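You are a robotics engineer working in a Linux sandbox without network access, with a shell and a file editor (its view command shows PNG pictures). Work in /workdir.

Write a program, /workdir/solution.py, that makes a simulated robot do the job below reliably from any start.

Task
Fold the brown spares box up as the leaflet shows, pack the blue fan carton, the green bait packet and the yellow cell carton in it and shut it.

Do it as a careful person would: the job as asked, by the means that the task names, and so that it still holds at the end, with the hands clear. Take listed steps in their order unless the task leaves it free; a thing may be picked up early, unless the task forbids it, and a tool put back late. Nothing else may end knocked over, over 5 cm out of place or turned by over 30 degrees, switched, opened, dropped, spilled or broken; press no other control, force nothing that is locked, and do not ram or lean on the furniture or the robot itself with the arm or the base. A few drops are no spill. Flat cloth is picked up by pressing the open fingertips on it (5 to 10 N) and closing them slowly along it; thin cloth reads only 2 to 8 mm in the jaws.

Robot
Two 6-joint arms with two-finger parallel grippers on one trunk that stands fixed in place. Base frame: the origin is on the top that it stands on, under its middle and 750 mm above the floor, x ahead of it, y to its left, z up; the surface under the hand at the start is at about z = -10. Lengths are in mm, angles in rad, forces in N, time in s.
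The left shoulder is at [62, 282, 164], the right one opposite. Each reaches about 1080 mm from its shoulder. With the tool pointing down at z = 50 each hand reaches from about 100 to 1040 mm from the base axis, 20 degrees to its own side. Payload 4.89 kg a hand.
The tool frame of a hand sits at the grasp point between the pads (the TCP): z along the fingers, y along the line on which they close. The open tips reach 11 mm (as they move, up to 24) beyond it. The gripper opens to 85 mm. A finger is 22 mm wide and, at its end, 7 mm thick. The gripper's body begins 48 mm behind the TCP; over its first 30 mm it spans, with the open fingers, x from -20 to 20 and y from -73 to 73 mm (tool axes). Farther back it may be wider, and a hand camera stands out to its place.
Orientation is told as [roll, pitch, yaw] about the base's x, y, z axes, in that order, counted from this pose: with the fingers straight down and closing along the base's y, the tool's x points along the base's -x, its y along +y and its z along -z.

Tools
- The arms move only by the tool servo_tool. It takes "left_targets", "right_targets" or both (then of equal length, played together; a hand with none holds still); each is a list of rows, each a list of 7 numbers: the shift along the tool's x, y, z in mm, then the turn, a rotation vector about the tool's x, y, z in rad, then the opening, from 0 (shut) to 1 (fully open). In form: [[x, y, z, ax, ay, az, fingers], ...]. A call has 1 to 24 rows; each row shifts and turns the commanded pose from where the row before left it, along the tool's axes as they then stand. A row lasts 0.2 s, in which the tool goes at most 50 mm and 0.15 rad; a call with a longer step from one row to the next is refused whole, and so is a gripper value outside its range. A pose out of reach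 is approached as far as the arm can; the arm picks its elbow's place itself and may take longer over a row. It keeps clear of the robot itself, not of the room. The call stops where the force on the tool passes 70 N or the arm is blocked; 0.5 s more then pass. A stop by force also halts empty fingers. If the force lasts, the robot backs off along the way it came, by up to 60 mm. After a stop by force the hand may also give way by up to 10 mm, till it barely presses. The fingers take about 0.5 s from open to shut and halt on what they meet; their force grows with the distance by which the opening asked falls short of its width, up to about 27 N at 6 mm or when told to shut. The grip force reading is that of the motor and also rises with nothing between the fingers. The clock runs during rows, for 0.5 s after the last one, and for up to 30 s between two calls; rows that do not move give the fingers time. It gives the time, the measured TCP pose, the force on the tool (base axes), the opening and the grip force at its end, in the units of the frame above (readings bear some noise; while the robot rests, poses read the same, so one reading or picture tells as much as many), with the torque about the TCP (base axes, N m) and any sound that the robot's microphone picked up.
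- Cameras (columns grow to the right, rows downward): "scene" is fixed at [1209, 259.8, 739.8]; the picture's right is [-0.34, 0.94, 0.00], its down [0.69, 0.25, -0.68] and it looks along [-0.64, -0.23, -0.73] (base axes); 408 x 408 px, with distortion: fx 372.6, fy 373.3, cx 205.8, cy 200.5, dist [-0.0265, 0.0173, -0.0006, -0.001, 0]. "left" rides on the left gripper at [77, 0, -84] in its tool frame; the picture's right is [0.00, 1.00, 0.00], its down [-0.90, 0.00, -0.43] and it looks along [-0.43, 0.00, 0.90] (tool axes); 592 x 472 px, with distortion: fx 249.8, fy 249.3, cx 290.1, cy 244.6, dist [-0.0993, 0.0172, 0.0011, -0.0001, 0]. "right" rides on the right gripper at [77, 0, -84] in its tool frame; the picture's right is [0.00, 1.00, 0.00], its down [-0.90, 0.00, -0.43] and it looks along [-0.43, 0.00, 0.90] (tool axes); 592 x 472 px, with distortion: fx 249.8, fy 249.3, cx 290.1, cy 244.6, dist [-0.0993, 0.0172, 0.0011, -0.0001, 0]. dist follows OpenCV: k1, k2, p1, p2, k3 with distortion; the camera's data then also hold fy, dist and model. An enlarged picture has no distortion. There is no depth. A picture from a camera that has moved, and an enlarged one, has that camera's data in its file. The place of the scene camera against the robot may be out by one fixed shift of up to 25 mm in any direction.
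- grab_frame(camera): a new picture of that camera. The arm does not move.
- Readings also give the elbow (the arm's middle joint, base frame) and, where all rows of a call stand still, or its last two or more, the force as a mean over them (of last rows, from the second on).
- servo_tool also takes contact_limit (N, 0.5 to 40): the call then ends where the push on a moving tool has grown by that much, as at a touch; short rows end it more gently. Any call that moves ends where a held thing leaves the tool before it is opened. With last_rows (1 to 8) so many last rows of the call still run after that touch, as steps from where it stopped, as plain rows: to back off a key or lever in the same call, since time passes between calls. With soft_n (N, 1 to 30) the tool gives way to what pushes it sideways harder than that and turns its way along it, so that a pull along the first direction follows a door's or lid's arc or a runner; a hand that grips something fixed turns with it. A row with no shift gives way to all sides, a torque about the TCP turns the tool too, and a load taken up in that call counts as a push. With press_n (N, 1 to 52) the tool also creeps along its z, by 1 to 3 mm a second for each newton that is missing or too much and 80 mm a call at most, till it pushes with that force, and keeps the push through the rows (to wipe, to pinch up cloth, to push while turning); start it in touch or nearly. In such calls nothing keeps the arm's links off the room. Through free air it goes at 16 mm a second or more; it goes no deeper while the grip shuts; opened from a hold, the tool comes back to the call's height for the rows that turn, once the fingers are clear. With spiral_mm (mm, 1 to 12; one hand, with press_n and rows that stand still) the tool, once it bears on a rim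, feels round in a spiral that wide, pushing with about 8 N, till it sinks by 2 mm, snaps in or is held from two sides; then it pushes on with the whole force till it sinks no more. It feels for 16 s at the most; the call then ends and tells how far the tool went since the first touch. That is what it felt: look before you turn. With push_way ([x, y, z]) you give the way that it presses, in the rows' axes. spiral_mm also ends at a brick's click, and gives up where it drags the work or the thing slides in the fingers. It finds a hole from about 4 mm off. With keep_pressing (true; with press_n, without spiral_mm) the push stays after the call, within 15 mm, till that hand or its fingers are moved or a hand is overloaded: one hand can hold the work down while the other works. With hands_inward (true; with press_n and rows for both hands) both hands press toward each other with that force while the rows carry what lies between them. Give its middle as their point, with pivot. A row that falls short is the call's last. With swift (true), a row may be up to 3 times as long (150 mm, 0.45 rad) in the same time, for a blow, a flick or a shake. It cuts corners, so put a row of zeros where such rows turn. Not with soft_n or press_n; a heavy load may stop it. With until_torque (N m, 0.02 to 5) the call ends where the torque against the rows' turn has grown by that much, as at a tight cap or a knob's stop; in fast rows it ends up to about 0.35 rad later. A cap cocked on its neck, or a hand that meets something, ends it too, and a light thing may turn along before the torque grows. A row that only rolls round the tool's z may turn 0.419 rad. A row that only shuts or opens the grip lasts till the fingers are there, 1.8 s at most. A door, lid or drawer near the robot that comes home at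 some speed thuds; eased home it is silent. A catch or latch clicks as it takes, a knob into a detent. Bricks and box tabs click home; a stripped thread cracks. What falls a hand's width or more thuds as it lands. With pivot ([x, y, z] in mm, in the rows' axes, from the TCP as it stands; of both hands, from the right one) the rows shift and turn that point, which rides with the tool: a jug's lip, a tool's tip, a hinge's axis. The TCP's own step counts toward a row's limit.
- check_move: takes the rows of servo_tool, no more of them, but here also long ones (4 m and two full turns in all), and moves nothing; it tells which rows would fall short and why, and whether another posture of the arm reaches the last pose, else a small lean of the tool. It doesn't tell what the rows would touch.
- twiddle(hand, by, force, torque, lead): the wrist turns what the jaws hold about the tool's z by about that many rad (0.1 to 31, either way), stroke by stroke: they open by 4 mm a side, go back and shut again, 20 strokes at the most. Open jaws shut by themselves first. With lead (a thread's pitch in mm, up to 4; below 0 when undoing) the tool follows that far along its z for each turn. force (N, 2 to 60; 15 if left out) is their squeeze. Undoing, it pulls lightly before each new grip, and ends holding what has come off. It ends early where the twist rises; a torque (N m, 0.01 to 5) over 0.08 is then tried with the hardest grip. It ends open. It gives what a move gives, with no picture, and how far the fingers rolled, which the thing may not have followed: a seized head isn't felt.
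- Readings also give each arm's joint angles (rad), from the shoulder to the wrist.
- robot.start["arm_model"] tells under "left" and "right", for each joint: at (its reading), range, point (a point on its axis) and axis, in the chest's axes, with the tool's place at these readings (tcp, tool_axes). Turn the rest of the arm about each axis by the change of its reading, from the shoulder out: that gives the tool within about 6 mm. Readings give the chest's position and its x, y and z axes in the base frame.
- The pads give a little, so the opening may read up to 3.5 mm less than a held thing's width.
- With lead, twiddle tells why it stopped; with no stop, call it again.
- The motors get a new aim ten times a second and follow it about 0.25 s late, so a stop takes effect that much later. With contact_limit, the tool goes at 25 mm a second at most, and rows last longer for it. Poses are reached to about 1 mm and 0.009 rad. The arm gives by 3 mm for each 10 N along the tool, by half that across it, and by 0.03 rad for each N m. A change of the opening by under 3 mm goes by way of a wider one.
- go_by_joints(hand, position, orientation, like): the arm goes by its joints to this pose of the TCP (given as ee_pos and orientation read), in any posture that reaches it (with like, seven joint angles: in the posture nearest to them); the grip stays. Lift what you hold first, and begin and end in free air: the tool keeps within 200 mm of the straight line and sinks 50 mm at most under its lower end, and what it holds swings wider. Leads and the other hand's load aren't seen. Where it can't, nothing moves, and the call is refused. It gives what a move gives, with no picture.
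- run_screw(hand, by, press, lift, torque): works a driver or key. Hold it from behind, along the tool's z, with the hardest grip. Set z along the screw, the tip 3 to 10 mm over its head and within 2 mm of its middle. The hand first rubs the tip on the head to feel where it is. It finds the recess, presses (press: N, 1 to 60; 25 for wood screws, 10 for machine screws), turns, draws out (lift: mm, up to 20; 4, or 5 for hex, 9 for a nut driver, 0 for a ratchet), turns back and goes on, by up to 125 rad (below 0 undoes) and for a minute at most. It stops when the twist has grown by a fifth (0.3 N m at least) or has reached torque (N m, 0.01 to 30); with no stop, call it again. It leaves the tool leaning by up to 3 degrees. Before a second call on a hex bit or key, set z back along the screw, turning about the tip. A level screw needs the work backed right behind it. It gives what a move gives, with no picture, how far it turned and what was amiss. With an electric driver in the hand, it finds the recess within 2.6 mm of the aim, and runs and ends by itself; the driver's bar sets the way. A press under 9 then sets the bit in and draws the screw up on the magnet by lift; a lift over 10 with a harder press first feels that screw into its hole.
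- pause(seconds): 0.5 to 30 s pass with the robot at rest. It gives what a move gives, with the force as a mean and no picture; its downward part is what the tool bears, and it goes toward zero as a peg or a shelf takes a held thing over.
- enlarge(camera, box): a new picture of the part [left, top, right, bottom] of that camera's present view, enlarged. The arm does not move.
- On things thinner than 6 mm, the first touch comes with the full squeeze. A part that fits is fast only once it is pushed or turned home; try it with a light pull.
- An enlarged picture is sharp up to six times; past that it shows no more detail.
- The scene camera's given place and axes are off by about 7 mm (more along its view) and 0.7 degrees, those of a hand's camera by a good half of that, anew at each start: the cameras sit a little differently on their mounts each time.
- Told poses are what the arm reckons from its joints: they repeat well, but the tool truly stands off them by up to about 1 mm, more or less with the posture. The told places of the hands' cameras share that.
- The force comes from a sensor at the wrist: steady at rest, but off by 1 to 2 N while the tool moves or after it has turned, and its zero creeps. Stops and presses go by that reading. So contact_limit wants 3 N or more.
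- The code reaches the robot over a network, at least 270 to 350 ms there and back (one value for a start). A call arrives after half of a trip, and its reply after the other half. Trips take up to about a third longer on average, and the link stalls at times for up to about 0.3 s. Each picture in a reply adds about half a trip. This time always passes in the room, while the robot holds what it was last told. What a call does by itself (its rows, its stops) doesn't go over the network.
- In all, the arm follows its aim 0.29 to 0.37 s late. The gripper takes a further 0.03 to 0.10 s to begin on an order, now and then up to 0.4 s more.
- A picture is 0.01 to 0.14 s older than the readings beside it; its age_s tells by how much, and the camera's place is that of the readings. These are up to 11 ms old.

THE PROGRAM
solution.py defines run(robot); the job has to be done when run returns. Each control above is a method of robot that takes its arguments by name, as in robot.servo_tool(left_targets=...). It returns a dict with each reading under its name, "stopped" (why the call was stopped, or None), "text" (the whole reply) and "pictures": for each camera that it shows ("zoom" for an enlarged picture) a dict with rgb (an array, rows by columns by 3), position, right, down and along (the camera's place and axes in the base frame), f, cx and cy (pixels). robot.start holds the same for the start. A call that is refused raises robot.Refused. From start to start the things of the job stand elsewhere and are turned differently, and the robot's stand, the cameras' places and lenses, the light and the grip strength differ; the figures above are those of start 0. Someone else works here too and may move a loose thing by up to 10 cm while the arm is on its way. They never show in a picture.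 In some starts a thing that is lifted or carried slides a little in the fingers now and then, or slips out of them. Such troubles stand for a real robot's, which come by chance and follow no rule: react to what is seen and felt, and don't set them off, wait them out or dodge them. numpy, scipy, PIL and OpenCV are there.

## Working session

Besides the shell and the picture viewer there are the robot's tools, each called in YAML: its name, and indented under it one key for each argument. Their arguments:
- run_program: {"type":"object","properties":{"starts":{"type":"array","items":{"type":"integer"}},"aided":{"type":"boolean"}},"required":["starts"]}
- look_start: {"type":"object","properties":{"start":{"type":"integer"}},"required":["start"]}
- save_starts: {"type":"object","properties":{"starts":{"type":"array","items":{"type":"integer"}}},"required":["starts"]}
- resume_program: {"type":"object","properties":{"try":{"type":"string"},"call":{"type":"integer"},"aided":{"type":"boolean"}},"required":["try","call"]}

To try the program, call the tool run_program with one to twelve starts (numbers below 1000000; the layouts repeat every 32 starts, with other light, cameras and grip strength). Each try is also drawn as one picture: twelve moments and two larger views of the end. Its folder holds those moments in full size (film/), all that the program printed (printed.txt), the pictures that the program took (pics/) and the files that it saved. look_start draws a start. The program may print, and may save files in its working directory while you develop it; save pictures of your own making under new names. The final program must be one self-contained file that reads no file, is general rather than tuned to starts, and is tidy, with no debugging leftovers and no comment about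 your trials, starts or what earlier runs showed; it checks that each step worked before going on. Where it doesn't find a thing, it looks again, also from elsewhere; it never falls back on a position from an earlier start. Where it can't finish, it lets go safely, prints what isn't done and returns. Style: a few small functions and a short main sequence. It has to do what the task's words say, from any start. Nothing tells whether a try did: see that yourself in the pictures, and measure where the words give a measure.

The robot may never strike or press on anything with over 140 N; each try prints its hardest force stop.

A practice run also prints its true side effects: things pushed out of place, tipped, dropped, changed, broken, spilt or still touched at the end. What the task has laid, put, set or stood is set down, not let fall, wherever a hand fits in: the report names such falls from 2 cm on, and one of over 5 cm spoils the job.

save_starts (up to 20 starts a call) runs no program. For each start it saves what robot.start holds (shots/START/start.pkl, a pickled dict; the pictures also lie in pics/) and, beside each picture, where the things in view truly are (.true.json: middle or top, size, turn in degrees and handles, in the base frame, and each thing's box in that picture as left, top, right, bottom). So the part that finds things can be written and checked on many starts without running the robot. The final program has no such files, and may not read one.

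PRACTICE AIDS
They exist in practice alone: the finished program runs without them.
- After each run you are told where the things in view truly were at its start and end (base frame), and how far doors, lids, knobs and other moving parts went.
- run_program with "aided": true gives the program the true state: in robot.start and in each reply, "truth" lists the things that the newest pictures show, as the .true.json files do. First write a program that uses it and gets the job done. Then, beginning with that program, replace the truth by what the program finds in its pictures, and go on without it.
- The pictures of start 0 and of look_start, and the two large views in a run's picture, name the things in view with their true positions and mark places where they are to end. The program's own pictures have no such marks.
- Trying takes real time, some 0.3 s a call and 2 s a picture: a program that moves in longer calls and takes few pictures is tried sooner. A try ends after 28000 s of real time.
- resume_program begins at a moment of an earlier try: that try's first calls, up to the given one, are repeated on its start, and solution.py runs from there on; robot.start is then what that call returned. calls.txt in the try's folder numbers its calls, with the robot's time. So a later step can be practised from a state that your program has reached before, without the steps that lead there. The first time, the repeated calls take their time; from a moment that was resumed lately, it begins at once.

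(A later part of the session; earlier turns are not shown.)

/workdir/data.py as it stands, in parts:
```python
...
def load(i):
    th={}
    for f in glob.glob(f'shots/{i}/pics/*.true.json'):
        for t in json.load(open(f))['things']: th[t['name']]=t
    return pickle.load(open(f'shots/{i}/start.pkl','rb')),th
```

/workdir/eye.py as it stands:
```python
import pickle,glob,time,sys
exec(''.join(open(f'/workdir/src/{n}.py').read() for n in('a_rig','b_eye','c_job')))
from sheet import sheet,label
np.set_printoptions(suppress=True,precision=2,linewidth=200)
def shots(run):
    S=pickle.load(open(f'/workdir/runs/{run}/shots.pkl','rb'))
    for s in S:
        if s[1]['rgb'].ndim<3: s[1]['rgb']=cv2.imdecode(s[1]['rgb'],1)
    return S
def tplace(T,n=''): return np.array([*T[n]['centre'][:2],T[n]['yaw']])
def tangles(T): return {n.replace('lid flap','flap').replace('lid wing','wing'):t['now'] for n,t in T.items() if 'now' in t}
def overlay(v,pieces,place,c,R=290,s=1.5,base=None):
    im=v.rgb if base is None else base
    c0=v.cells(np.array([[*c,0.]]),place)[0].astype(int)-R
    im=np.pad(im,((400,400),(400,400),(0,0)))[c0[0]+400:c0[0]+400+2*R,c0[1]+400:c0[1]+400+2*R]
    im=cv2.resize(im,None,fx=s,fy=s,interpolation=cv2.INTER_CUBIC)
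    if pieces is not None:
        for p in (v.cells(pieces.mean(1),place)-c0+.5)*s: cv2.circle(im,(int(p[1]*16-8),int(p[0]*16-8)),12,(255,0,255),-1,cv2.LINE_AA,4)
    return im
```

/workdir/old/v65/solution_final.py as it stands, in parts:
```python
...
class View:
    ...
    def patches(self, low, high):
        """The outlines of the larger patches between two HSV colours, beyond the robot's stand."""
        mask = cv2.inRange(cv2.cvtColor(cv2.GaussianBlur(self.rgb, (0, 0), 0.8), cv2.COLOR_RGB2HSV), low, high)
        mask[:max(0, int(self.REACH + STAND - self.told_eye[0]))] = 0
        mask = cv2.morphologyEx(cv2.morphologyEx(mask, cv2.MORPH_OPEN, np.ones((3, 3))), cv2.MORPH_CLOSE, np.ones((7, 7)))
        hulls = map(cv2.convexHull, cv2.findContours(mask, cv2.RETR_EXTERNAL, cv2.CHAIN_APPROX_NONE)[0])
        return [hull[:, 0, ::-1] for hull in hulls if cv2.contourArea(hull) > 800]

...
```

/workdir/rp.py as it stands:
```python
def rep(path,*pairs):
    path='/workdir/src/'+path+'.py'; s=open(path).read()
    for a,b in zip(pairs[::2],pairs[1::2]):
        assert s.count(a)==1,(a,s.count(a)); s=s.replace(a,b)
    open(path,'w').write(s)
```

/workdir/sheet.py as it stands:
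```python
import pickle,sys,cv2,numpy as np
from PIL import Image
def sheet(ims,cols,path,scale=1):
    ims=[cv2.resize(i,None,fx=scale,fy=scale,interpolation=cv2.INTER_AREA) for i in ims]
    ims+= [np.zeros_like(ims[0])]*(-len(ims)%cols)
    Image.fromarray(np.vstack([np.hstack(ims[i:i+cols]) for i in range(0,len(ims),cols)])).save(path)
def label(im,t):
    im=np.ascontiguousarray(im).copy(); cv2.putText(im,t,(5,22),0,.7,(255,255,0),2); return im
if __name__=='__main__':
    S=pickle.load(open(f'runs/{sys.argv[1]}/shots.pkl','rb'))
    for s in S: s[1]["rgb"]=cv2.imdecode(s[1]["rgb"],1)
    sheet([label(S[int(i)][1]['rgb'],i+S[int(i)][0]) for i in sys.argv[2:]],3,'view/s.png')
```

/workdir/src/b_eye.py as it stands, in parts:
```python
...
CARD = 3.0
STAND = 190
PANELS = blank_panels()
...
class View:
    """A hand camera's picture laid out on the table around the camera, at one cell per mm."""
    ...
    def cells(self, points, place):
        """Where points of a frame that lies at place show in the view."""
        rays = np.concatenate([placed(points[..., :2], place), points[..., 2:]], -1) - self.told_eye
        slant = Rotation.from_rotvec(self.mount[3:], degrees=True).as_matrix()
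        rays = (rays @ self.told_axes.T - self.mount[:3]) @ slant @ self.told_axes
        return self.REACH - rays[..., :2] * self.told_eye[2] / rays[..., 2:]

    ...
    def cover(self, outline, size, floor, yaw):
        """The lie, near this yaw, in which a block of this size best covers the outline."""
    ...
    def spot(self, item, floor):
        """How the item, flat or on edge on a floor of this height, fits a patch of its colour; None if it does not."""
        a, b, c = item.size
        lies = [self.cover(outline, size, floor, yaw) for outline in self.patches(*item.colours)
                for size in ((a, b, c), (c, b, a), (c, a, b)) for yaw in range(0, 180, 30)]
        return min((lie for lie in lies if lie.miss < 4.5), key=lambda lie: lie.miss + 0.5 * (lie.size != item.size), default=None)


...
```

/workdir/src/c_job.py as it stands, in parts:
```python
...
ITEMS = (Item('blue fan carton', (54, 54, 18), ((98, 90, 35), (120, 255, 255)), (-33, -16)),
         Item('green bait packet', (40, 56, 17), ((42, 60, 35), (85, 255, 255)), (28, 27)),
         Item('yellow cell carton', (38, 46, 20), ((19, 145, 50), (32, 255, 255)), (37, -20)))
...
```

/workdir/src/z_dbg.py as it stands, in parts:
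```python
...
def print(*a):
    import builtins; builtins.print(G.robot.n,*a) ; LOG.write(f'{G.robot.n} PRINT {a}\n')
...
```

View /workdir/runs/065_start103/film.png

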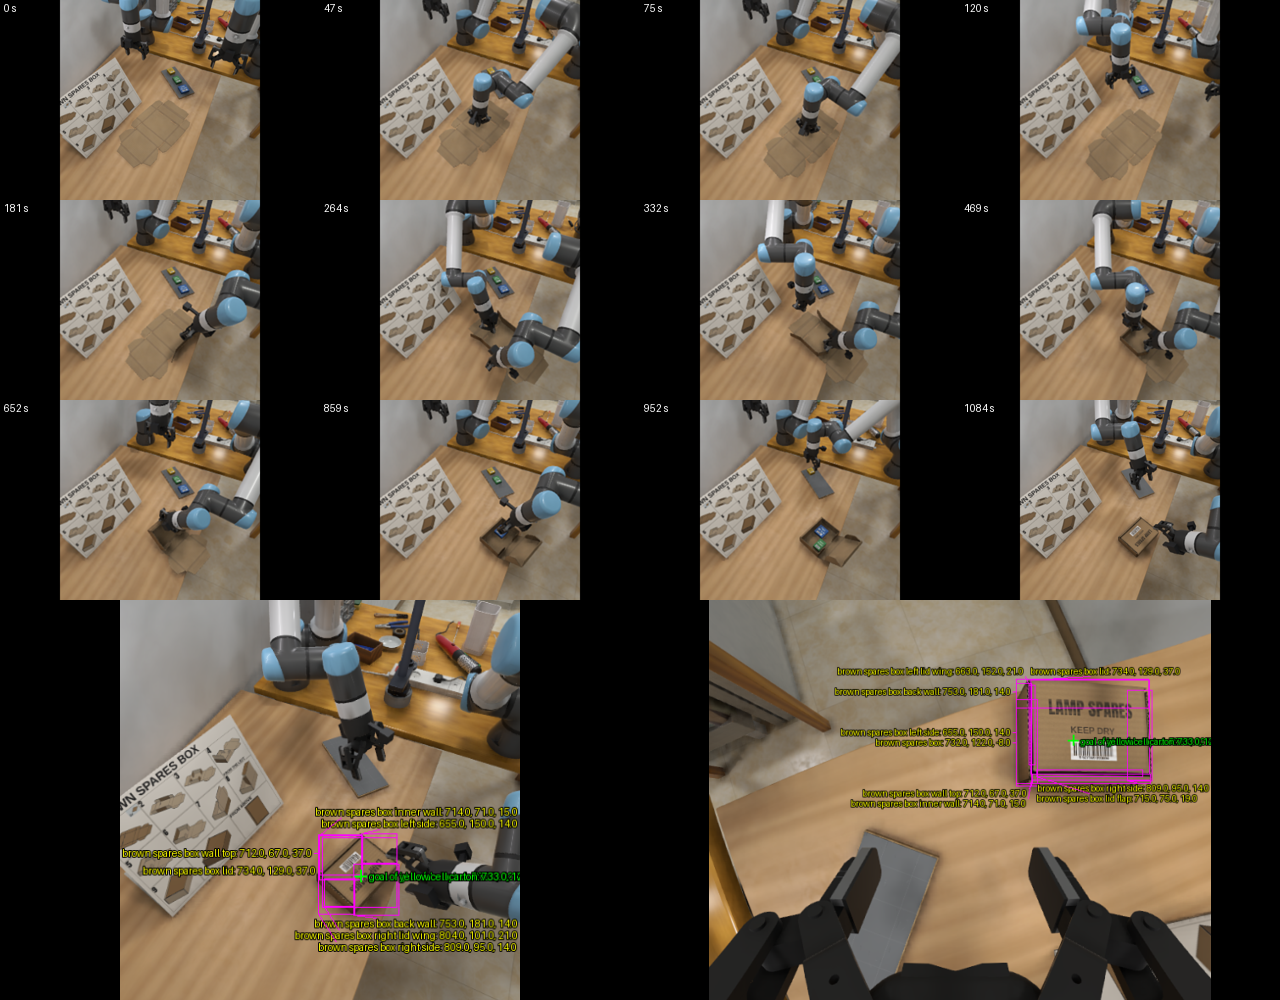

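```bash
cd /workdir && cat > t17.py <<'E'
"""per run: hand + camera height of each picture, to see repeats"""
import sys,glob,json,os
for d in sorted(g for a in sys.argv[1:] for g in glob.glob(f'runs/{a}*')):
    s=''
    for f in sorted(glob.glob(d+'/pics/*.png')):
        n=os.path.basename(f)
        if n.startswith('000'): continue
        j=f[:-4]+'.json'
        z=json.load(open(j)).get('position',[0,0,999])[2] if os.path.exists(j) else 999
        s+=('.' if z<175 else 'L') if 'left' in n else 'R'
    print(d[5:],len(s),s)
E
python t17.py 065; ls runs/065_start103/pics | tail -8
```

```text
065_start100 46 LLLLLLLRRRLLLLLLLLRRRRLLLRLLLLLLLLL..L..LL.LRR
065_start101 46 LLLLLLLRRRLLLLLLLLRRRRLLLRLLLLLLLLLL.L..LL.LRR
065_start102 48 LLLLLLLLRRRLLLLLLLLRRRRLLLRLLLLLLLLL..L..LL..LRR
065_start103 50 LLLLLLLLRRRLLLLLLLLRRRRLLLRLLLLLLLLL..L..L..LL.LRR
065_start104 47 LLLLLLLLRRRLLLLLLLLRRRRLLLRLLLLLLLLL..L..L..LRR
065_start105 46 LLLLLLLRRRLLLLLLLLRRRRLLLRLLLLLLLLL..L..LL.LRR
065_start106 46 LLLLLLLRRRLLLLLLLLRRRRLLLRLLLLLLLLLL.L..L..LRR
065_start107 46 LLLLLLLRRRLLLLLLLLRRRRLLLRLLLLLLLLL..L..LL.LRR
065_start108 46 LLLLLLLRRRLLLLLLLLRRRRLLLRLLLLLLLLLL.L..L..LRR
065_start109 47 LLLLLLLRRRLLLLLLLLRRRRLLLRLLLLLLLLLL.LL.LL..LRR
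065_start110 48 LLLLLLLRRRLLLLLLLLRRRRLLLRLLLLLLLLLL.L..LLL..LRR
065_start111 47 LLLLLLLRRRLLLLLLLLRRRRLLLRLLLLLLLLLL.LL..LL.LRR
360_left.json
360_left.png
373_left.json
373_left.png
399_right.json
399_right.png
401_right.json
401_right.png
```

```bash
cd /workdir && cat > t18.py <<'E'
import sys,glob,cv2,numpy as np,os
ims=[]
for run in sys.argv[1:]:
    for f in sorted(glob.glob(f'runs/{run}/pics/*.png'))[-16:-2]:
        im=cv2.resize(cv2.imread(f),(200,160),interpolation=cv2.INTER_AREA); cv2.putText(im,run[-3:]+':'+os.path.basename(f)[:3],(2,14),0,.5,(0,255,255)); ims.append(im)
cv2.imwrite('/tmp/a.png',np.vstack([np.hstack(ims[i:i+7]) for i in range(0,len(ims),7)]))
E
python t18.py 065_start103 065_start110
```

```text
(no output)
```

View /tmp/a.png

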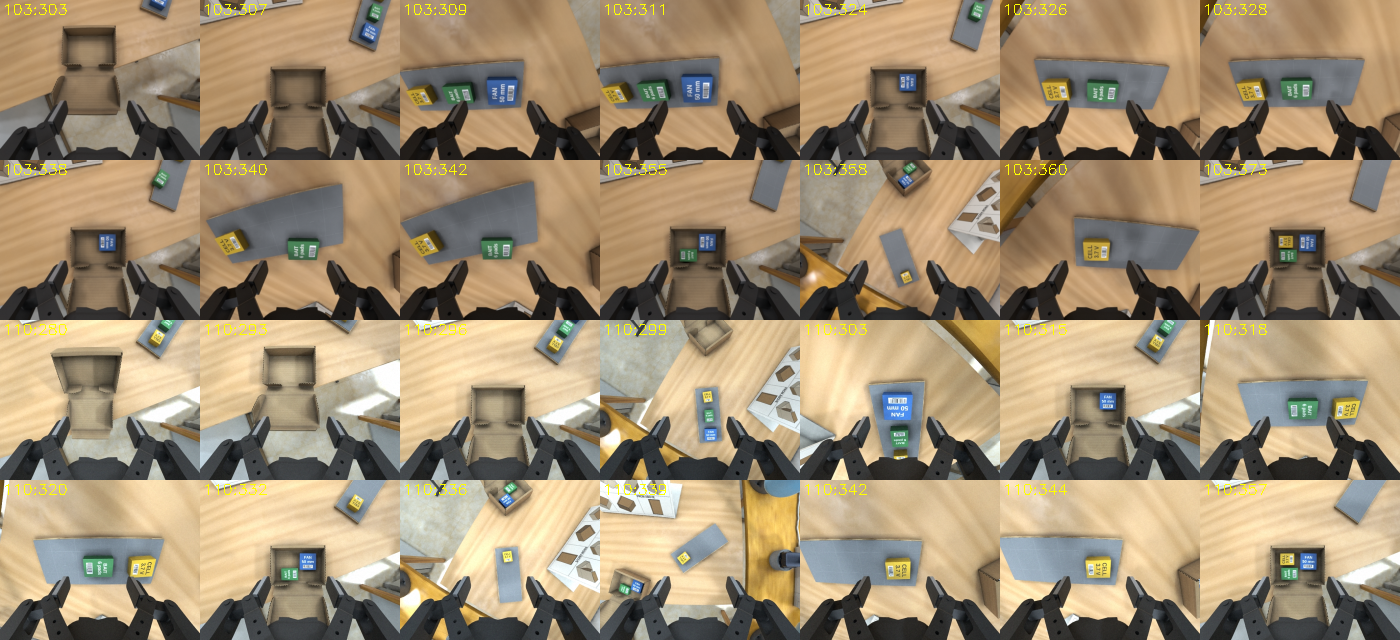

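```bash
cd /workdir && cat runs/065_start110/pics/336_left.json | tr -d ' \n' | cut -c1-400; echo; cat > t19.py <<'E'
from eye import *
import json
def load(f):
    p=json.load(open(f[:-4]+'.json')); p['rgb']=cv2.imread(f)[...,::-1].copy(); return View(p,np.zeros(6))
if __name__=='__main__':
    out=[]
    for n,c in ((315,(465,-7)),(332,(465,-7)),(336,(465,-7)),(339,(465,-7)),(344,(465,-7))):
        v=load(f'runs/065_start110/pics/{n}_left.png'); i,j=v.cells(np.array([[*c,32.]]),np.zeros(3))[0].astype(int)
        im=v.rgb[i-60:i+60,j-60:j+60]; hsv=cv2.cvtColor(cv2.GaussianBlur(im,(0,0),.8),cv2.COLOR_RGB2HSV)
        print(n,np.percentile(hsv[42:78,42:78].reshape(-1,3),(25,50,75),axis=0).T.ravel(),v.spot(ITEMS[2],12), 'table',np.percentile(cv2.cvtColor(v.rgb,cv2.COLOR_RGB2HSV)[v.rgb.any(2)],(50,90),axis=0).T.ravel())
        out.append(np.vstack([im,cv2.cvtColor(cv2.inRange(hsv,*ITEMS[2].colours),8)]))
    cv2.imwrite('/tmp/a.png',cv2.resize(np.hstack(out),None,fx=1.6,fy=1.6)[...,::-1])
E
python t19.py
```

```text
{"position":[423.6,15.4,385.2],"right":[0.499,-0.8666,-0.0026],"down":[-0.8666,-0.499,0.0044],"along":[-0.0052,0.0001,-1.0],"f":249.8,"cx":290.1,"cy":244.6,"fy":249.3,"dist":[-0.0993,0.0172,0.0011,-0.0001,0],"model":"radial","age_s":0.032}

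315 [ 25.    25.    27.    94.   141.   150.   181.   213.   223.25] Lie(place=array([467.36,  -5.52, 127.91]), size=(38, 46, 20), miss=np.float64(2.2743633387615225)) table [ 19. 103.  68.  87. 202. 237.]
332 [ 25.    26.    27.    95.75 140.   149.   194.   226.   239.  ] None table [ 19. 104.  67.  87. 217. 252.]
336 [ 28.  29.  30.  92. 137. 146. 217. 244. 253.] None table [ 24. 103.  51.  91. 208. 254.]
339 [ 27.  27.  28. 125. 146. 153. 206. 237. 250.] Lie(place=array([459.81,  -4.62, 126.83]), size=(20, 38, 46), miss=np.float64(2.6332974921312484)) table [ 20. 104.  73. 152. 199. 252.]
344 [ 25.    26.    27.   110.75 140.   152.   192.   214.   235.  ] Lie(place=array([463.09,  -3.69, 127.76]), size=(38, 46, 20), miss=np.float64(1.541278365731883)) table [ 19. 103.  57.  87. 165. 251.]
```

View /tmp/a.png

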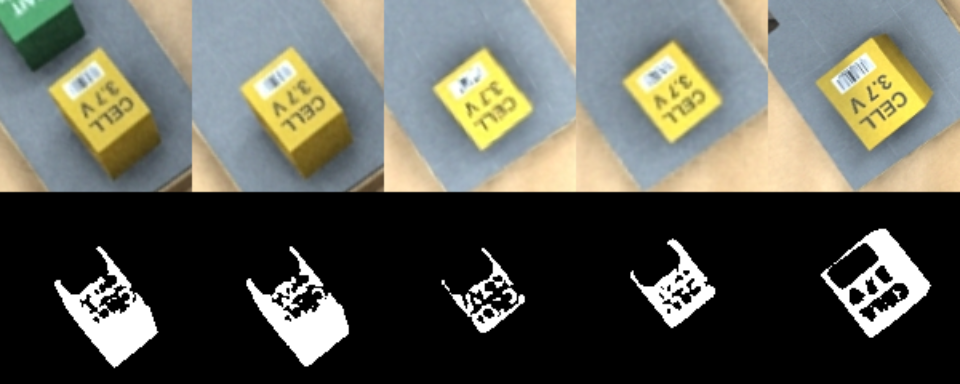

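save_starts:
  starts: [1000,1001,1002,1003,1004,1005,1006,1007,1008,1009,1010,1011,1012,1013,1014,1015,1016,1017,1018,1019]

```text
shots/1000: start.pkl, pics/000_scene.true.json, pics/000_right.true.json, pics/000_left.true.json
shots/1001: start.pkl, pics/000_scene.true.json, pics/000_right.true.json, pics/000_left.true.json
shots/1002: start.pkl, pics/000_scene.true.json, pics/000_right.true.json, pics/000_left.true.json
shots/1003: start.pkl, pics/000_scene.true.json, pics/000_right.true.json, pics/000_left.true.json
shots/1004: start.pkl, pics/000_scene.true.json, pics/000_right.true.json, pics/000_left.true.json
shots/1005: start.pkl, pics/000_scene.true.json, pics/000_right.true.json, pics/000_left.true.json
shots/1006: start.pkl, pics/000_scene.true.json, pics/000_right.true.json, pics/000_left.true.json
shots/1007: start.pkl, pics/000_scene.true.json, pics/000_right.true.json, pics/000_left.true.json
start 1008: the simulator could not run this start; take another
shots/1009: start.pkl, pics/000_scene.true.json, pics/000_right.true.json, pics/000_left.true.json
shots/1010: start.pkl, pics/000_scene.true.json, pics/000_right.true.json, pics/000_left.true.json
shots/1011: start.pkl, pics/000_scene.true.json, pics/000_right.true.json, pics/000_left.true.json
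shots/1012: start.pkl, pics/000_scene.true.json, pics/000_right.true.json, pics/000_left.true.json
shots/1013: start.pkl, pics/000_scene.true.json, pics/000_right.true.json, pics/000_left.true.json
shots/1014: start.pkl, pics/000_scene.true.json, pics/000_right.true.json, pics/000_left.true.json
shots/1015: start.pkl, pics/000_scene.true.json, pics/000_right.true.json, pics/000_left.true.json
shots/1016: start.pkl, pics/000_scene.true.json, pics/000_right.true.json, pics/000_left.true.json
shots/1017: start.pkl, pics/000_scene.true.json, pics/000_right.true.json, pics/000_left.true.json
shots/1018: start.pkl, pics/000_scene.true.json, pics/000_right.true.json, pics/000_left.true.json
shots/1019: start.pkl, pics/000_scene.true.json, pics/000_right.true.json, pics/000_left.true.json
```

```bash
cd /workdir && ls shots | tr '\n' ' '; echo; ls shots/1000/pics; python -c "
import json;print(str(json.load(open('shots/1000/pics/000_left.true.json')))[:700])"; ls runs/*/shots.pkl | wc -l
```

```text
0 1 10 1000 1001 1002 1003 1004 1005 1006 1007 1009 1010 1011 1012 1013 1014 1015 1016 1017 1018 1019 11 12 14 15 16 17 18 19 2 20 21 22 23 24 25 26 27 28 29 3 30 31 4 45 5 6 7 8 9 
000_left.json
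000_left.png
000_left.true.json
000_right.json
000_right.png
000_right.true.json
000_scene.json
000_scene.png
000_scene.true.json
{'time_s': 0.0, 'things': [{'name': 'brown spares box', 'centre': [839.0, -50.0, -8.0], 'size': [163.0, 123.0, 3.0], 'yaw': 29.0, 'tilt': 0, 'foot_top_z': [-10.0, -7.0], 'box': [62, 240, 172, 340]}, {'name': 'blue fan carton', 'centre': [384.0, 54.0, 11.0], 'size': [54.0, 54.0, 18.0], 'yaw': -89.0, 'tilt': 0, 'foot_top_z': [2.0, 20.0]}, {'name': 'brown spares box inside', 'top': [838.0, -49.0, -7.0], 'size': [136.0, 86.0], 'yaw': 29.0}, {'name': 'green bait packet', 'centre': [468.0, 60.0, 11.0], 'size': [40.0, 56.0, 17.0], 'yaw': -86.0, 'tilt': 0, 'foot_top_z': [2.0, 19.0], 'box': [84, -7, 148, 53]}, {'name': 'yellow cell carton', 'centre': [553.0, 66.0, 12.0], 'size': [38.0, 46.0, 20.0], '
91
```

```bash
cd /workdir && cat > t20.py <<'E'
"""collect left-camera pictures with true item places"""
from eye import *
import json
D=[]
for d in sorted(glob.glob('runs/*/shots.pkl')):
    run=d.split('/')[1]
    if run[:3] in('062','063','064'): continue
    try: S=shots(run)
    except Exception as e: continue
    L=open(f'runs/{run}/log.txt').read(); ns={int(n) for n in re.findall(r'(\d+) SPOT',L)}
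    for tag,p,T,t in S:
        if p.get('n') in ns and 'dist' in p:
            tr={i.name:T[i.name] for i in ITEMS if i.name in T}
            if len(tr)==3: D.append((run,p['n'],p,tr))
for d in sorted(glob.glob('shots/*/start.pkl')):
    s=pickle.load(open(d,'rb')); k=d.split('/')[1]
    tr={t['name']:t for c in('scene','left','right') for t in json.load(open(f'shots/{k}/pics/000_{c}.true.json'))['things'] if t['name'] in[i.name for i in ITEMS]}
    if len(tr)==3:
        for c in('left','right'): D.append(('s'+k,c[0],s['pictures'][c],tr))
for n in (315,332,336,339,344):
    f=f'runs/065_start110/pics/{n}_left.png'; p=json.load(open(f[:-4]+'.json')); p['rgb']=cv2.imread(f)[...,::-1].copy()
    D.append(('065_110',n,p,{ITEMS[2].name:dict(centre=[465,-7,12],yaw=-52),ITEMS[0].name:dict(centre=[694,127,2],yaw=70),ITEMS[1].name:dict(centre=[395,-56,11],yaw=-55) if n==315 else dict(centre=[767,146,2],yaw=70)}))
pickle.dump(D,open('/tmp/D.pkl','wb')); print(len(D),len({d[0] for d in D}))
E
python t20.py; cat > t21.py <<'E'
from eye import *
D=pickle.load(open('/tmp/D.pkl','rb'))
def one(k):
    run,n,p,tr=D[k]; v=View(p,p.get('mount',np.zeros(6))); hsv=cv2.cvtColor(cv2.GaussianBlur(v.rgb,(0,0),.8),cv2.COLOR_RGB2HSV)
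    warm=hsv[(hsv[...,0]>5)&(hsv[...,0]<35)&(hsv[...,2]>50)]
    r=[*np.median(warm,0),np.percentile(warm[:,1],90)]
    for it in ITEMS:
        t=tr[it.name]; g=np.mgrid[-.4:.41:.05,-.4:.41:.05].reshape(2,-1).T*it.size[:2]
        c=v.cells(np.c_[g,np.full(len(g),t['centre'][2]+10+it.size[2]/2)],np.r_[t['centre'][:2],t['yaw']]).astype(int).clip(0,899)
        q=hsv[c[:,0],c[:,1]]; ok=(q[:,0]>=it.colours[0][0]-8)&(q[:,0]<=it.colours[1][0]+8)
        if ok.mean()<.6 or (q[:,2]==0).any(): r+=[np.nan]*3; continue
        q=q[ok]; q=q[q[:,1]>=np.median(q[:,1])]; r+=list(np.median(q,0))
    return r
from multiprocessing import Pool
R=np.array(Pool(2).map(one,range(len(D)))); np.save('/tmp/R.npy',R)
for i,n in enumerate('tH tS tV tS90 bH bS bV gH gS gV yH yS yV'.split()): print(n,np.nanpercentile(R[:,i],(0,1,5,50,95,99,100)))
print('yS-tS',np.nanpercentile(R[:,11]-R[:,1],(0,1,5,50,95,100)),'yH-tH',np.nanpercentile(R[:,10]-R[:,0],(0,1,5,50,95,100)))
im=np.full((400,900,3),255,'u1')
for r in R:
    if np.isfinite(r[11]): cv2.circle(im,(int(r[1]*2),int(400-(r[11]-60)*2)),2,(0,0,0)); cv2.circle(im,(int(450+r[0]*15+np.random.rand()*8),int(400-(r[10]-10)*15+np.random.rand()*8)),2,(255,0,0))
cv2.imwrite('/tmp/a.png',im)
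E
time python t21.py
```

```text
799 106
tH [14. 14. 15. 17. 19. 21. 22.]
tS [ 46.    59.96  74.    99.   115.1  123.   128.  ]
tV [128.   147.   156.   182.   215.   225.04 235.  ]
tS90 [ 88.    95.   101.   119.   168.   178.02 184.  ]
bH [106. 107. 107. 108. 109. 109. 110.]
bS [118.   123.31 131.   147.5  162.   169.69 174.  ]
bV [ 92.   120.31 129.28 163.   195.45 211.   223.  ]
gH [55. 58. 61. 65. 70. 71. 71.]
gS [ 73.5  90.   94.  109.  123.  127.  130. ]
gV [ 85.    93.   104.4  133.   162.6  175.44 187.5 ]
yH [15. 16. 18. 23. 25. 25. 29.]
yS [ 22.    82.18 102.   172.   187.   192.   198.  ]
yV [ 27.    43.18 151.   196.   230.   238.73 243.  ]
yS-tS [-74.   -22.41  -1.    72.    93.1  118.  ] yH-tH [ 0.  0.  1.  6.  7. 10.]
real	1m26.478s
user	2m35.592s
sys	0m12.861s
```

View /tmp/a.png

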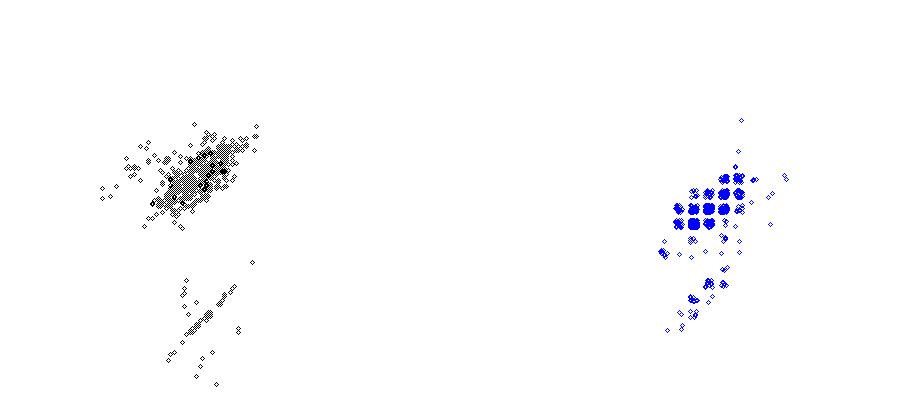

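```bash
cd /workdir && cat > t22.py <<'E'
"""log-ratio margins: item's own level and the highest level at which a false patch of 800 mm2 appears"""
from eye import *
D=pickle.load(open('/tmp/D.pkl','rb'))
View.edge_field=lambda s:np.zeros((900,900),'f4')
def one(k):
    run,n,p,tr=D[k]; v=View(p,p.get('mount',np.zeros(6)))
    r,g,b=cv2.split(np.log(cv2.GaussianBlur(v.rgb,(0,0),.8)+np.float32(5)))
    F=[b-g,g-np.maximum(r,b),np.minimum(r,g)-b]; out=[]
    for it,f in zip(ITEMS,F):
        t=tr[it.name]; q=np.mgrid[-.4:.41:.05,-.4:.41:.05].reshape(2,-1).T*it.size[:2]; pl=np.r_[t['centre'][:2],t['yaw']]
        c=v.cells(np.c_[q,np.full(len(q),t['centre'][2]+10+it.size[2]/2)],pl).astype(int).clip(0,899)
        own=np.percentile(f[c[:,0],c[:,1]],75)
        f=f.copy(); f[:max(0,int(450+STAND-v.told_eye[0]))]=0; cv2.circle(f,tuple(map(int,c.mean(0)[::-1])),75,0,-1)
        e=cv2.erode(f,np.ones((13,13))); i,j=np.unravel_index(e.argmax(),e.shape)
        near=np.zeros((900,900),'u1'); cv2.circle(near,tuple(map(int,c.mean(0)[::-1])),110,1,-1)
        out+=[own,e.max(),(cv2.erode(f,np.ones((3,3)))*near).max(),i-450+v.told_eye[0],j-450+v.told_eye[1]]
    return out
from multiprocessing import Pool
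R=np.array(Pool(2).map(one,range(len(D)))); np.save('/tmp/R2.npy',R)
for i,n in enumerate('bgy'):
    h=lambda a:' '.join(f'{x:3d}' for x in np.histogram(a.clip(0,1.099),np.arange(0,1.11,.05))[0])
    print(n,'lvl  ',' '.join(f'{x:3d}' for x in range(0,110,5))); print(n,'own  ',h(R[:,5*i])); print(n,'false',h(R[:,5*i+1])); print(n,'near ',h(R[:,5*i+2]))
    print([(D[k][0],D[k][1],*R[k,[5*i+3,5*i+4]].astype(int).tolist()) for k in np.argsort(-R[:,5*i+1])[:30:5]])
E
time python t22.py
```

```text
b lvl     0   5  10  15  20  25  30  35  40  45  50  55  60  65  70  75  80  85  90  95 100 105
b own   226   3   5   1   4   3  34 178 261  71  13   0   0   0   0   0   0   0   0   0   0   0
b false 709  90   0   0   0   0   0   0   0   0   0   0   0   0   0   0   0   0   0   0   0   0
b near  707  74  17   1   0   0   0   0   0   0   0   0   0   0   0   0   0   0   0   0   0   0
[('056_start10', 240, 369, -79), ('056_start10', 272, 525, 97), ('056_start10', 242, 395, -67), ('051_start10', 4, 426, 1), ('s10', 'l', 413, -23), ('061_start40', 262, 444, 95)]
g lvl     0   5  10  15  20  25  30  35  40  45  50  55  60  65  70  75  80  85  90  95 100 105
g own   149   0   1   3   4  10  58 195 241 119  17   2   0   0   0   0   0   0   0   0   0   0
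g false 797   2   0   0   0   0   0   0   0   0   0   0   0   0   0   0   0   0   0   0   0   0
g near  786  12   0   1   0   0   0   0   0   0   0   0   0   0   0   0   0   0   0   0   0   0
[('061_start41', 320, 482, 433), ('056_start5', 256, 475, 377), ('056_start5', 3, 221, 463), ('061_start32', 317, 456, 327), ('s4', 'l', 918, 691), ('s22', 'l', 885, 261)]
y lvl     0   5  10  15  20  25  30  35  40  45  50  55  60  65  70  75  80  85  90  95 100 105
y own   100   2   3   1   5  17  25   4   2   4   0   2   2   3   8  49 102 123 127 106  79  35
y false   0   0   0   0   0  11  79 170  79  43 105 136 127  44   4   0   0   1   0   0   0   0
y near   12   1   0   1   1  44 187 306 153  47  26  11   2   1   0   0   0   0   0   3   1   3
[('061_start47', 291, 195, -233), ('057_start28', 283, 448, 356), ('057_start28', 249, 441, 363), ('057_start15', 259, 398, 410), ('061_start40', 296, 195, -267), ('061_start38', 310, 395, 411)]
real	0m39.657s
user	1m9.346s
sys	0m7.187s
```

```bash
cd /workdir && sed -i 's/np.minimum(r,g)-b\]/np.minimum(2*g-r-b,r-b)]/' t22.py && python t22.py | tail -5; sed -i 's/np.minimum(2\*g-r-b,r-b)\]/np.minimum(1.5*g-.5*r-b,r-b)]/' t22.py && python t22.py | tail -4
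```

```text
y lvl     0   5  10  15  20  25  30  35  40  45  50  55  60  65  70  75  80  85  90  95 100 105
y own   101   8  35  10   1   3   4   1   2   2   0  14  61 104 171 131  84  54   8   4   1   0
y false   0  39 176 245 163 149  22   3   0   1   0   1   0   0   0   0   0   0   0   0   0   0
y near   13  52 270 345  91  18   2   1   0   0   0   0   2   2   0   2   1   0   0   0   0   0
[('061_start47', 291, 195, -233), ('057_start15', 240, 393, 414), ('056_start5', 273, 399, 412), ('057_start23', 12, 360, 439), ('061_start47', 303, 423, 388), ('061_start46', 276, 414, 406)]
y own   100   3   3  12  34   4   2   2   3   1   3   0   4  17  93 122 158 108  89  31   5   5
y false   0   0   0  14 111 214  66 151 152  80   9   0   1   0   1   0   0   0   0   0   0   0
y near   13   0   1  47 226 352 115  30   6   1   1   0   0   0   0   1   1   0   5   0   0   0
[('061_start47', 291, 195, -233), ('057_start15', 223, 397, 411), ('057_start28', 249, 442, 364), ('057_start23', 12, 330, 467), ('051_start3', 251, 255, 330), ('050_start3', 301, 257, 326)]
```

```bash
cd /workdir && python - <<'E'
from rp import rep
rep('c_job',"Item = namedtuple('Item', 'name size colours spot')","# A tint is a test on the logarithms of red, green and blue, which makes it the same in any brightness.\nItem = namedtuple('Item', 'name size tint spot')",
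"((98, 90, 35), (120, 255, 255))","lambda r, g, b: (b - g > 0.2) & (b - r > 0.35)",
"((42, 60, 35), (85, 255, 255))","lambda r, g, b: (g - r > 0.18) & (g - b > 0.13)",
"((19, 145, 50), (32, 255, 255))","lambda r, g, b: (2 * g - r - b > 0.42) & (r - b > 0.42)")
rep('b_eye','''    def patches(self, low, high):
        """The outlines of the larger patches between two HSV colours, beyond the robot's stand."""
        mask = cv2.inRange(cv2.cvtColor(cv2.GaussianBlur(self.rgb, (0, 0), 0.8), cv2.COLOR_RGB2HSV), low, high)''','''    def patches(self, tint):
        """The outlines of the larger patches of this tint, beyond the robot's stand."""
        mask = tint(*cv2.split(np.log(cv2.GaussianBlur(self.rgb, (0, 0), 0.8) + 5.0))).astype('u1')''',
"self.patches(*item.colours)","self.patches(item.tint)")
E
cat > t23.py <<'E'
"""old against new spot()"""
import pickle,numpy as np
O={};N={}
exec(open('old/v65/solution_final.py').read(),O); exec(''.join(open(f'src/{n}.py').read() for n in('a_rig','b_eye','c_job')),N)
for M in(O,N): M['View'].edge_field=lambda s:np.zeros((900,900),'f4')
D=pickle.load(open('/tmp/D.pkl','rb'))
def one(k):
    run,n,p,tr=D[k]; out=np.full((2,3,6),np.nan)
    for m,M in enumerate((O,N)):
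        v=M['View'](p,p.get('mount',np.zeros(6)))
        for i,it in enumerate(M['ITEMS']):
            t=tr[it.name]; r=v.spot(it,t['centre'][2]+10-it.size[2]/2); out[m,i,5]=v.told_eye[2]
            if r: out[m,i,:5]=np.hypot(*(r.place[:2]-t['centre'][:2])),abs(M['wrap'](r.place[2]-t['yaw'],90 if i==0 else 180)),r.miss,r.size!=it.size,t['centre'][2]
    return out
from multiprocessing import Pool
R=np.array(Pool(2).map(one,range(len(D)))); np.save('/tmp/R3.npy',R)
np.set_printoptions(suppress=True,precision=1,linewidth=200)
st=np.array([d[0][0]=='s' for d in D]); z=R[:,0,0,5]
for name,sel in(('close',~st&(z<200)),('far',~st&(z>=200)),('start',st)):
    for i in range(3):
        for m in range(2):
            a=R[sel,m,i]; a=a[np.isfinite(a[:,0])]
            print(name,'bgy'[i],'ON'[m],len(a),'e',np.percentile(a[:,0],(50,90,99)),'>25:',(a[:,0]>25).sum(),'yaw',np.percentile(a[:,1],(50,90)),'>10:',(a[:,1]>10).sum(),'miss',np.percentile(a[:,2],(50,90)),'edge',int(a[:,3].sum()))
E
time python t23.py
```

```text
close b O 79 e [1.2 2.1 5.4] >25: 0 yaw [0.4 1. ] >10: 0 miss [0.7 1.2] edge 0
close b N 79 e [1.2 2.2 5.4] >25: 0 yaw [0.4 1. ] >10: 0 miss [0.7 0.9] edge 0
close g O 162 e [1.3 2.5 5.2] >25: 0 yaw [0.4 1.1] >10: 1 miss [0.8 1.4] edge 0
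close g N 162 e [1.3 2.1 2.8] >25: 0 yaw [0.4 1. ] >10: 0 miss [0.7 1. ] edge 0
close y O 211 e [1.3 2.4 4.5] >25: 0 yaw [0.5 1.5] >10: 3 miss [1.  1.5] edge 0
close y N 213 e [1.3 2.3 5.1] >25: 0 yaw [0.5 1.6] >10: 4 miss [0.9 1.3] edge 0
far b O 398 e [2.3 6.2 8.8] >25: 0 yaw [0.7 1.5] >10: 0 miss [0.8 1.3] edge 0
far b N 398 e [2.2 5.9 8.8] >25: 0 yaw [0.7 1.4] >10: 0 miss [0.8 1.1] edge 0
far g O 408 e [ 2.1  6.3 11. ] >25: 0 yaw [0.8 1.9] >10: 9 miss [0.8 1.6] edge 5
far g N 408 e [ 2.1  6.  10.7] >25: 0 yaw [0.9 1.9] >10: 10 miss [0.8 1.6] edge 5
far y O 335 e [2.4 7.5 9.7] >25: 0 yaw [0.9 2.3] >10: 5 miss [1.3 1.6] edge 1
far y N 340 e [2.3 7.7 9.8] >25: 3 yaw [1.  2.4] >10: 8 miss [1.1 1.4] edge 3
start b O 59 e [ 5.3 10.3 15.4] >25: 0 yaw [0.7 1.9] >10: 0 miss [0.9 1.5] edge 0
start b N 59 e [ 5.3  9.5 15.2] >25: 0 yaw [0.7 2. ] >10: 0 miss [0.9 1.4] edge 0
start g O 70 e [ 5.1 11.1 18.3] >25: 0 yaw [0.7 1.9] >10: 3 miss [0.9 1.7] edge 0
start g N 70 e [ 5.  10.6 17.9] >25: 0 yaw [0.7 1.8] >10: 3 miss [0.8 1.3] edge 0
start y O 67 e [ 5.3 10.  18.5] >25: 0 yaw [0.6 3. ] >10: 5 miss [1.3 2. ] edge 1
start y N 67 e [ 5.4  9.7 18.1] >25: 0 yaw [0.7 3.4] >10: 5 miss [1.2 1.9] edge 1
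real	2m34.448s
user	4m54.731s
sys	0m9.257s
```

```bash
cd /workdir && cat > t24.py <<'E'
from eye import *
D=pickle.load(open('/tmp/D.pkl','rb')); R=np.load('/tmp/R3.npy'); out=[]
for k in range(len(D)):
    a=R[k,1,2]
    if a[0]>25 or (a[5]<200 and a[1]>10) or D[k][0]=='065_110':
        run,n,p,tr=D[k]; v=View(p,p.get('mount',np.zeros(6))); r=v.spot(ITEMS[2],a[4]); print(run,n,a[:5],r.place,r.size)
        im=v.rgb.copy()
        for o in v.patches(ITEMS[2].tint): cv2.polylines(im,[np.ascontiguousarray(o[:,::-1])],True,(255,0,0))
        i,j=v.cells(np.array([[0,0,20.]]),r.place)[0].astype(int)+100; out.append(np.pad(im,((100,100),(100,100),(0,0)))[i-70:i+70,j-70:j+70])
cv2.imwrite('/tmp/a.png',np.vstack([np.hstack(out[:6]),np.hstack(out[6:12])])[...,::-1])
E
python t24.py
```

```text
050_start3 273 [ 5.63 79.48  4.28  0.   12.  ] [428.18 -86.78 125.48] (38, 46, 20)
051_start18 236 [ 4.08 84.78  3.72  0.   12.  ] [ 443.37 -114.88   89.22] (38, 46, 20)
056_start5 222 [372.1   15.7    3.86   1.    12.  ] [449.26 362.41  36.3 ] (20, 46, 38)
056_start5 239 [370.91   9.4    2.92   1.    12.  ] [450.23 360.68  42.6 ] (20, 46, 38)
056_start5 256 [370.14  16.38   4.01   1.    12.  ] [450.57 359.69  35.62] (20, 46, 38)
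056_start7 240 [11.36 80.2   4.04  0.   12.  ] [320.78 -84.89  62.8 ] (38, 46, 20)
057_start8 229 [ 5.17 81.6   3.66  0.   12.  ] [548.01  64.62  16.4 ] (38, 46, 20)
065_110 315 [ 0.96  0.58  1.2   0.   12.  ] [465.36  -6.11 128.58] (38, 46, 20)
065_110 332 [ 1.05  3.19  1.32  0.   12.  ] [465.53  -6.1  131.19] (38, 46, 20)
065_110 336 [ 1.81  0.49  1.05  0.   12.  ] [466.65  -6.25 127.51] (38, 46, 20)
065_110 339 [ 3.    0.27  1.09  0.   12.  ] [462.1   -7.75 127.73] (38, 46, 20)
065_110 344 [ 3.29  0.03  1.28  0.   12.  ] [463.36  -4.15 127.97] (38, 46, 20)
```

View /tmp/a.png

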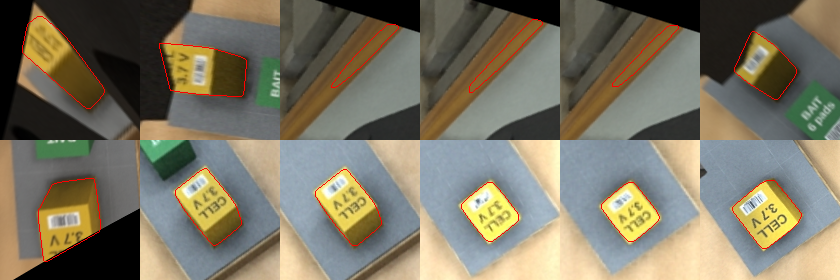

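```bash
cd /workdir && cat > t25.py <<'E'
"""largest false patch, and own patch area, for candidate yellow tests"""
from eye import *
D=pickle.load(open('/tmp/D.pkl','rb'))
View.edge_field=lambda s:np.zeros((900,900),'f4')
C=[(1,.42),(1,.46),(1.5,.3),(1.5,.34),(1.5,.38),(2,.2),(2,.25),(2,.3)]
def one(k):
    run,n,p,tr=D[k]; v=View(p,p.get('mount',np.zeros(6)))
    r,g,b=cv2.split(np.log(cv2.GaussianBlur(v.rgb,(0,0),.8)+np.float32(5))); t=tr[ITEMS[2].name]
    c=v.cells(np.array([[0,0,t['centre'][2]+10]]),np.r_[t['centre'][:2],0])[0]; out=[]
    for w,th in C:
        m=((g-b-w*(r-g)>th)&(r-b>.55)).astype('u1'); m[:max(0,int(450+STAND-v.told_eye[0]))]=0
        m=cv2.morphologyEx(cv2.morphologyEx(m,cv2.MORPH_OPEN,np.ones((3,3))),cv2.MORPH_CLOSE,np.ones((7,7))); a=[0,0]
        for h in map(cv2.convexHull,cv2.findContours(m,cv2.RETR_EXTERNAL,cv2.CHAIN_APPROX_NONE)[0]):
            f=int(np.hypot(*(h[:,0,::-1].mean(0)-c))>70); a[f]=max(a[f],cv2.contourArea(h))
        out.append(a)
    return out
from multiprocessing import Pool
R=np.array(Pool(2).map(one,range(len(D)))); ok=R[:,0,0]>1500
for i,c in enumerate(C): print(c,'false',np.sort(R[:,i,1])[::-1][[0,1,2,5,10,20,50]],'own ratio',np.percentile(R[ok,i,0]/R[ok,0,0],(0,1,5,50,100)))
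E
time python t25.py
```

```text
(1, 0.42) false [1431.  1318.5 1282.5 1021.   821.5  496.    77.5] own ratio [1. 1. 1. 1. 1.]
(1, 0.46) false [1241.  1164.   985.5  640.5  429.   196.5    0. ] own ratio [0.95 0.96 0.96 0.98 1.  ]
(1.5, 0.3) false [1260.5 1230.5 1020.5  660.5  610.5  239.     0. ] own ratio [0.98 1.   1.   1.02 1.08]
(1.5, 0.34) false [1242.  1151.5  978.   612.   330.    10.     0. ] own ratio [0.96 0.97 0.99 1.   1.03]
(1.5, 0.38) false [1198.5 1117.5  944.5  358.   203.5    0.     0. ] own ratio [0.93 0.95 0.96 0.98 1.  ]
(2, 0.2) false [1257.  1155.  1007.5  578.5  308.     6.     0. ] own ratio [0.96 0.98 1.   1.03 1.15]
(2, 0.25) false [1213.5 1050.5  945.   150.5   57.     0.     0. ] own ratio [0.92 0.95 0.98 1.01 1.06]
(2, 0.3) false [1100.5 1018.5  851.5   12.     0.     0.     0. ] own ratio [0.85 0.92 0.95 0.99 1.03]
real	0m36.528s
user	1m3.810s
sys	0m7.473s
```

```bash
cd /workdir && python - <<'E'
from rp import rep
rep('c_job',"(2 * g - r - b > 0.42) & (r - b > 0.42)","(3 * g - 2 * r - b > 0.25) & (r - b > 0.55)")
E
cat > t26.py <<'E'
from eye import *
D=pickle.load(open('/tmp/D.pkl','rb'))
View.edge_field=lambda s:np.zeros((900,900),'f4')
def one(k):
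    run,n,p,tr=D[k]; v=View(p,p.get('mount',np.zeros(6))); out=[]
    for it in ITEMS:
        t=tr[it.name]; c=v.cells(np.array([[0,0,t['centre'][2]+10]]),np.r_[t['centre'][:2],0])[0]
        for o in v.patches(it.tint):
            if np.hypot(*(o.mean(0)-c))>70:
                im=v.rgb.copy(); cv2.polylines(im,[np.ascontiguousarray(o[:,::-1])],True,(255,0,0)); i,j=o.mean(0).astype(int)+100
                a,b,c_=it.size; m=min(v.cover(o,s,3,y).miss for s in ((a,b,c_),(c_,b,a),(c_,a,b)) for y in range(0,180,30))
                print(run,n,it.name,o.mean(0)-450+v.told_eye[:2],t['centre'],m); out.append(np.pad(im,((100,100),(100,100),(0,0)))[i-80:i+80,j-80:j+80])
    return out
from multiprocessing import Pool
out=sum(Pool(2).map(one,range(len(D))),[]); cv2.imwrite('/tmp/a.png',np.hstack(out[:8])[...,::-1])
E
python t26.py
```

```text
061_start47 272 yellow cell carton [ 194.6 -102.4] [499.0, -159.0, 12.0] 21.192442493227894
061_start47 289 yellow cell carton [ 196.1 -208.1] [499.0, -159.0, 12.0] 17.211988337198253
061_start47 289 yellow cell carton [ 195.89 -436.  ] [499.0, -159.0, 12.0] 14.355991446182333
061_start47 291 yellow cell carton [ 197.08 -210.81] [499.0, -159.0, 12.0] 17.35850612183944
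061_start47 291 yellow cell carton [ 195.7 -439.5] [499.0, -159.0, 12.0] 14.08041306701433
```

View /tmp/a.png

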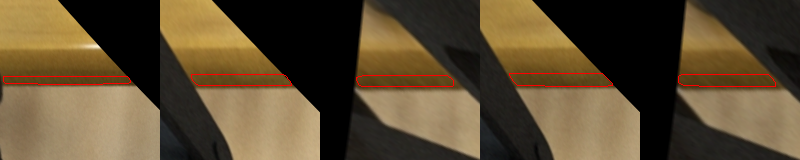

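```bash
cd /workdir && sed -i 's/^STAND = 190/STAND = 210/' src/b_eye.py && python -c "
import pickle;D=pickle.load(open('/tmp/D.pkl','rb'));print(sorted({t['centre'][0] for d in D for t in d[3].values()})[:5])"
```

```text
[267.0, 274.0, 278.0, 286.0, 287.0]
```

save_starts:
  starts: [1020,1021,1022,1023,1024,1025,1026,1027,1028,1029,1030,1031,1032,1033,1034,1035,1036,1037,1038,1039]

```text
shots/1020: start.pkl, pics/000_scene.true.json, pics/000_right.true.json, pics/000_left.true.json
shots/1021: start.pkl, pics/000_scene.true.json, pics/000_right.true.json, pics/000_left.true.json
shots/1022: start.pkl, pics/000_scene.true.json, pics/000_right.true.json, pics/000_left.true.json
shots/1023: start.pkl, pics/000_scene.true.json, pics/000_right.true.json, pics/000_left.true.json
shots/1024: start.pkl, pics/000_scene.true.json, pics/000_right.true.json, pics/000_left.true.json
shots/1025: start.pkl, pics/000_scene.true.json, pics/000_right.true.json, pics/000_left.true.json
shots/1026: start.pkl, pics/000_scene.true.json, pics/000_right.true.json, pics/000_left.true.json
shots/1027: start.pkl, pics/000_scene.true.json, pics/000_right.true.json, pics/000_left.true.json
shots/1028: start.pkl, pics/000_scene.true.json, pics/000_right.true.json, pics/000_left.true.json
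shots/1029: start.pkl, pics/000_scene.true.json, pics/000_right.true.json, pics/000_left.true.json
shots/1030: start.pkl, pics/000_scene.true.json, pics/000_right.true.json, pics/000_left.true.json
shots/1031: start.pkl, pics/000_scene.true.json, pics/000_right.true.json, pics/000_left.true.json
shots/1032: start.pkl, pics/000_scene.true.json, pics/000_right.true.json, pics/000_left.true.json
shots/1033: start.pkl, pics/000_scene.true.json, pics/000_right.true.json, pics/000_left.true.json
shots/1034: start.pkl, pics/000_scene.true.json, pics/000_right.true.json, pics/000_left.true.json
shots/1035: start.pkl, pics/000_scene.true.json, pics/000_right.true.json, pics/000_left.true.json
shots/1036: start.pkl, pics/000_scene.true.json, pics/000_right.true.json, pics/000_left.true.json
shots/1037: start.pkl, pics/000_scene.true.json, pics/000_right.true.json, pics/000_left.true.json
shots/1038: start.pkl, pics/000_scene.true.json, pics/000_right.true.json, pics/000_left.true.json
shots/1039: start.pkl, pics/000_scene.true.json, pics/000_right.true.json, pics/000_left.true.json
```

save_starts:
  starts: [1040,1041,1042,1043,1044,1045,1046,1047,1048,1049,1050,1051,1052,1053,1054,1055,1056,1057,1058,1059]

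```text
shots/1040: start.pkl, pics/000_scene.true.json, pics/000_right.true.json, pics/000_left.true.json
shots/1041: start.pkl, pics/000_scene.true.json, pics/000_right.true.json, pics/000_left.true.json
shots/1042: start.pkl, pics/000_scene.true.json, pics/000_right.true.json, pics/000_left.true.json
shots/1043: start.pkl, pics/000_scene.true.json, pics/000_right.true.json, pics/000_left.true.json
shots/1044: start.pkl, pics/000_scene.true.json, pics/000_right.true.json, pics/000_left.true.json
shots/1045: start.pkl, pics/000_scene.true.json, pics/000_right.true.json, pics/000_left.true.json
shots/1046: start.pkl, pics/000_scene.true.json, pics/000_right.true.json, pics/000_left.true.json
shots/1047: start.pkl, pics/000_scene.true.json, pics/000_right.true.json, pics/000_left.true.json
shots/1048: start.pkl, pics/000_scene.true.json, pics/000_right.true.json, pics/000_left.true.json
shots/1049: start.pkl, pics/000_scene.true.json, pics/000_right.true.json, pics/000_left.true.json
shots/1050: start.pkl, pics/000_scene.true.json, pics/000_right.true.json, pics/000_left.true.json
shots/1051: start.pkl, pics/000_scene.true.json, pics/000_right.true.json, pics/000_left.true.json
shots/1052: start.pkl, pics/000_scene.true.json, pics/000_right.true.json, pics/000_left.true.json
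shots/1053: start.pkl, pics/000_scene.true.json, pics/000_right.true.json, pics/000_left.true.json
shots/1054: start.pkl, pics/000_scene.true.json, pics/000_right.true.json, pics/000_left.true.json
shots/1055: start.pkl, pics/000_scene.true.json, pics/000_right.true.json, pics/000_left.true.json
shots/1056: start.pkl, pics/000_scene.true.json, pics/000_right.true.json, pics/000_left.true.json
shots/1057: start.pkl, pics/000_scene.true.json, pics/000_right.true.json, pics/000_left.true.json
shots/1058: start.pkl, pics/000_scene.true.json, pics/000_right.true.json, pics/000_left.true.json
shots/1059: start.pkl, pics/000_scene.true.json, pics/000_right.true.json, pics/000_left.true.json
```

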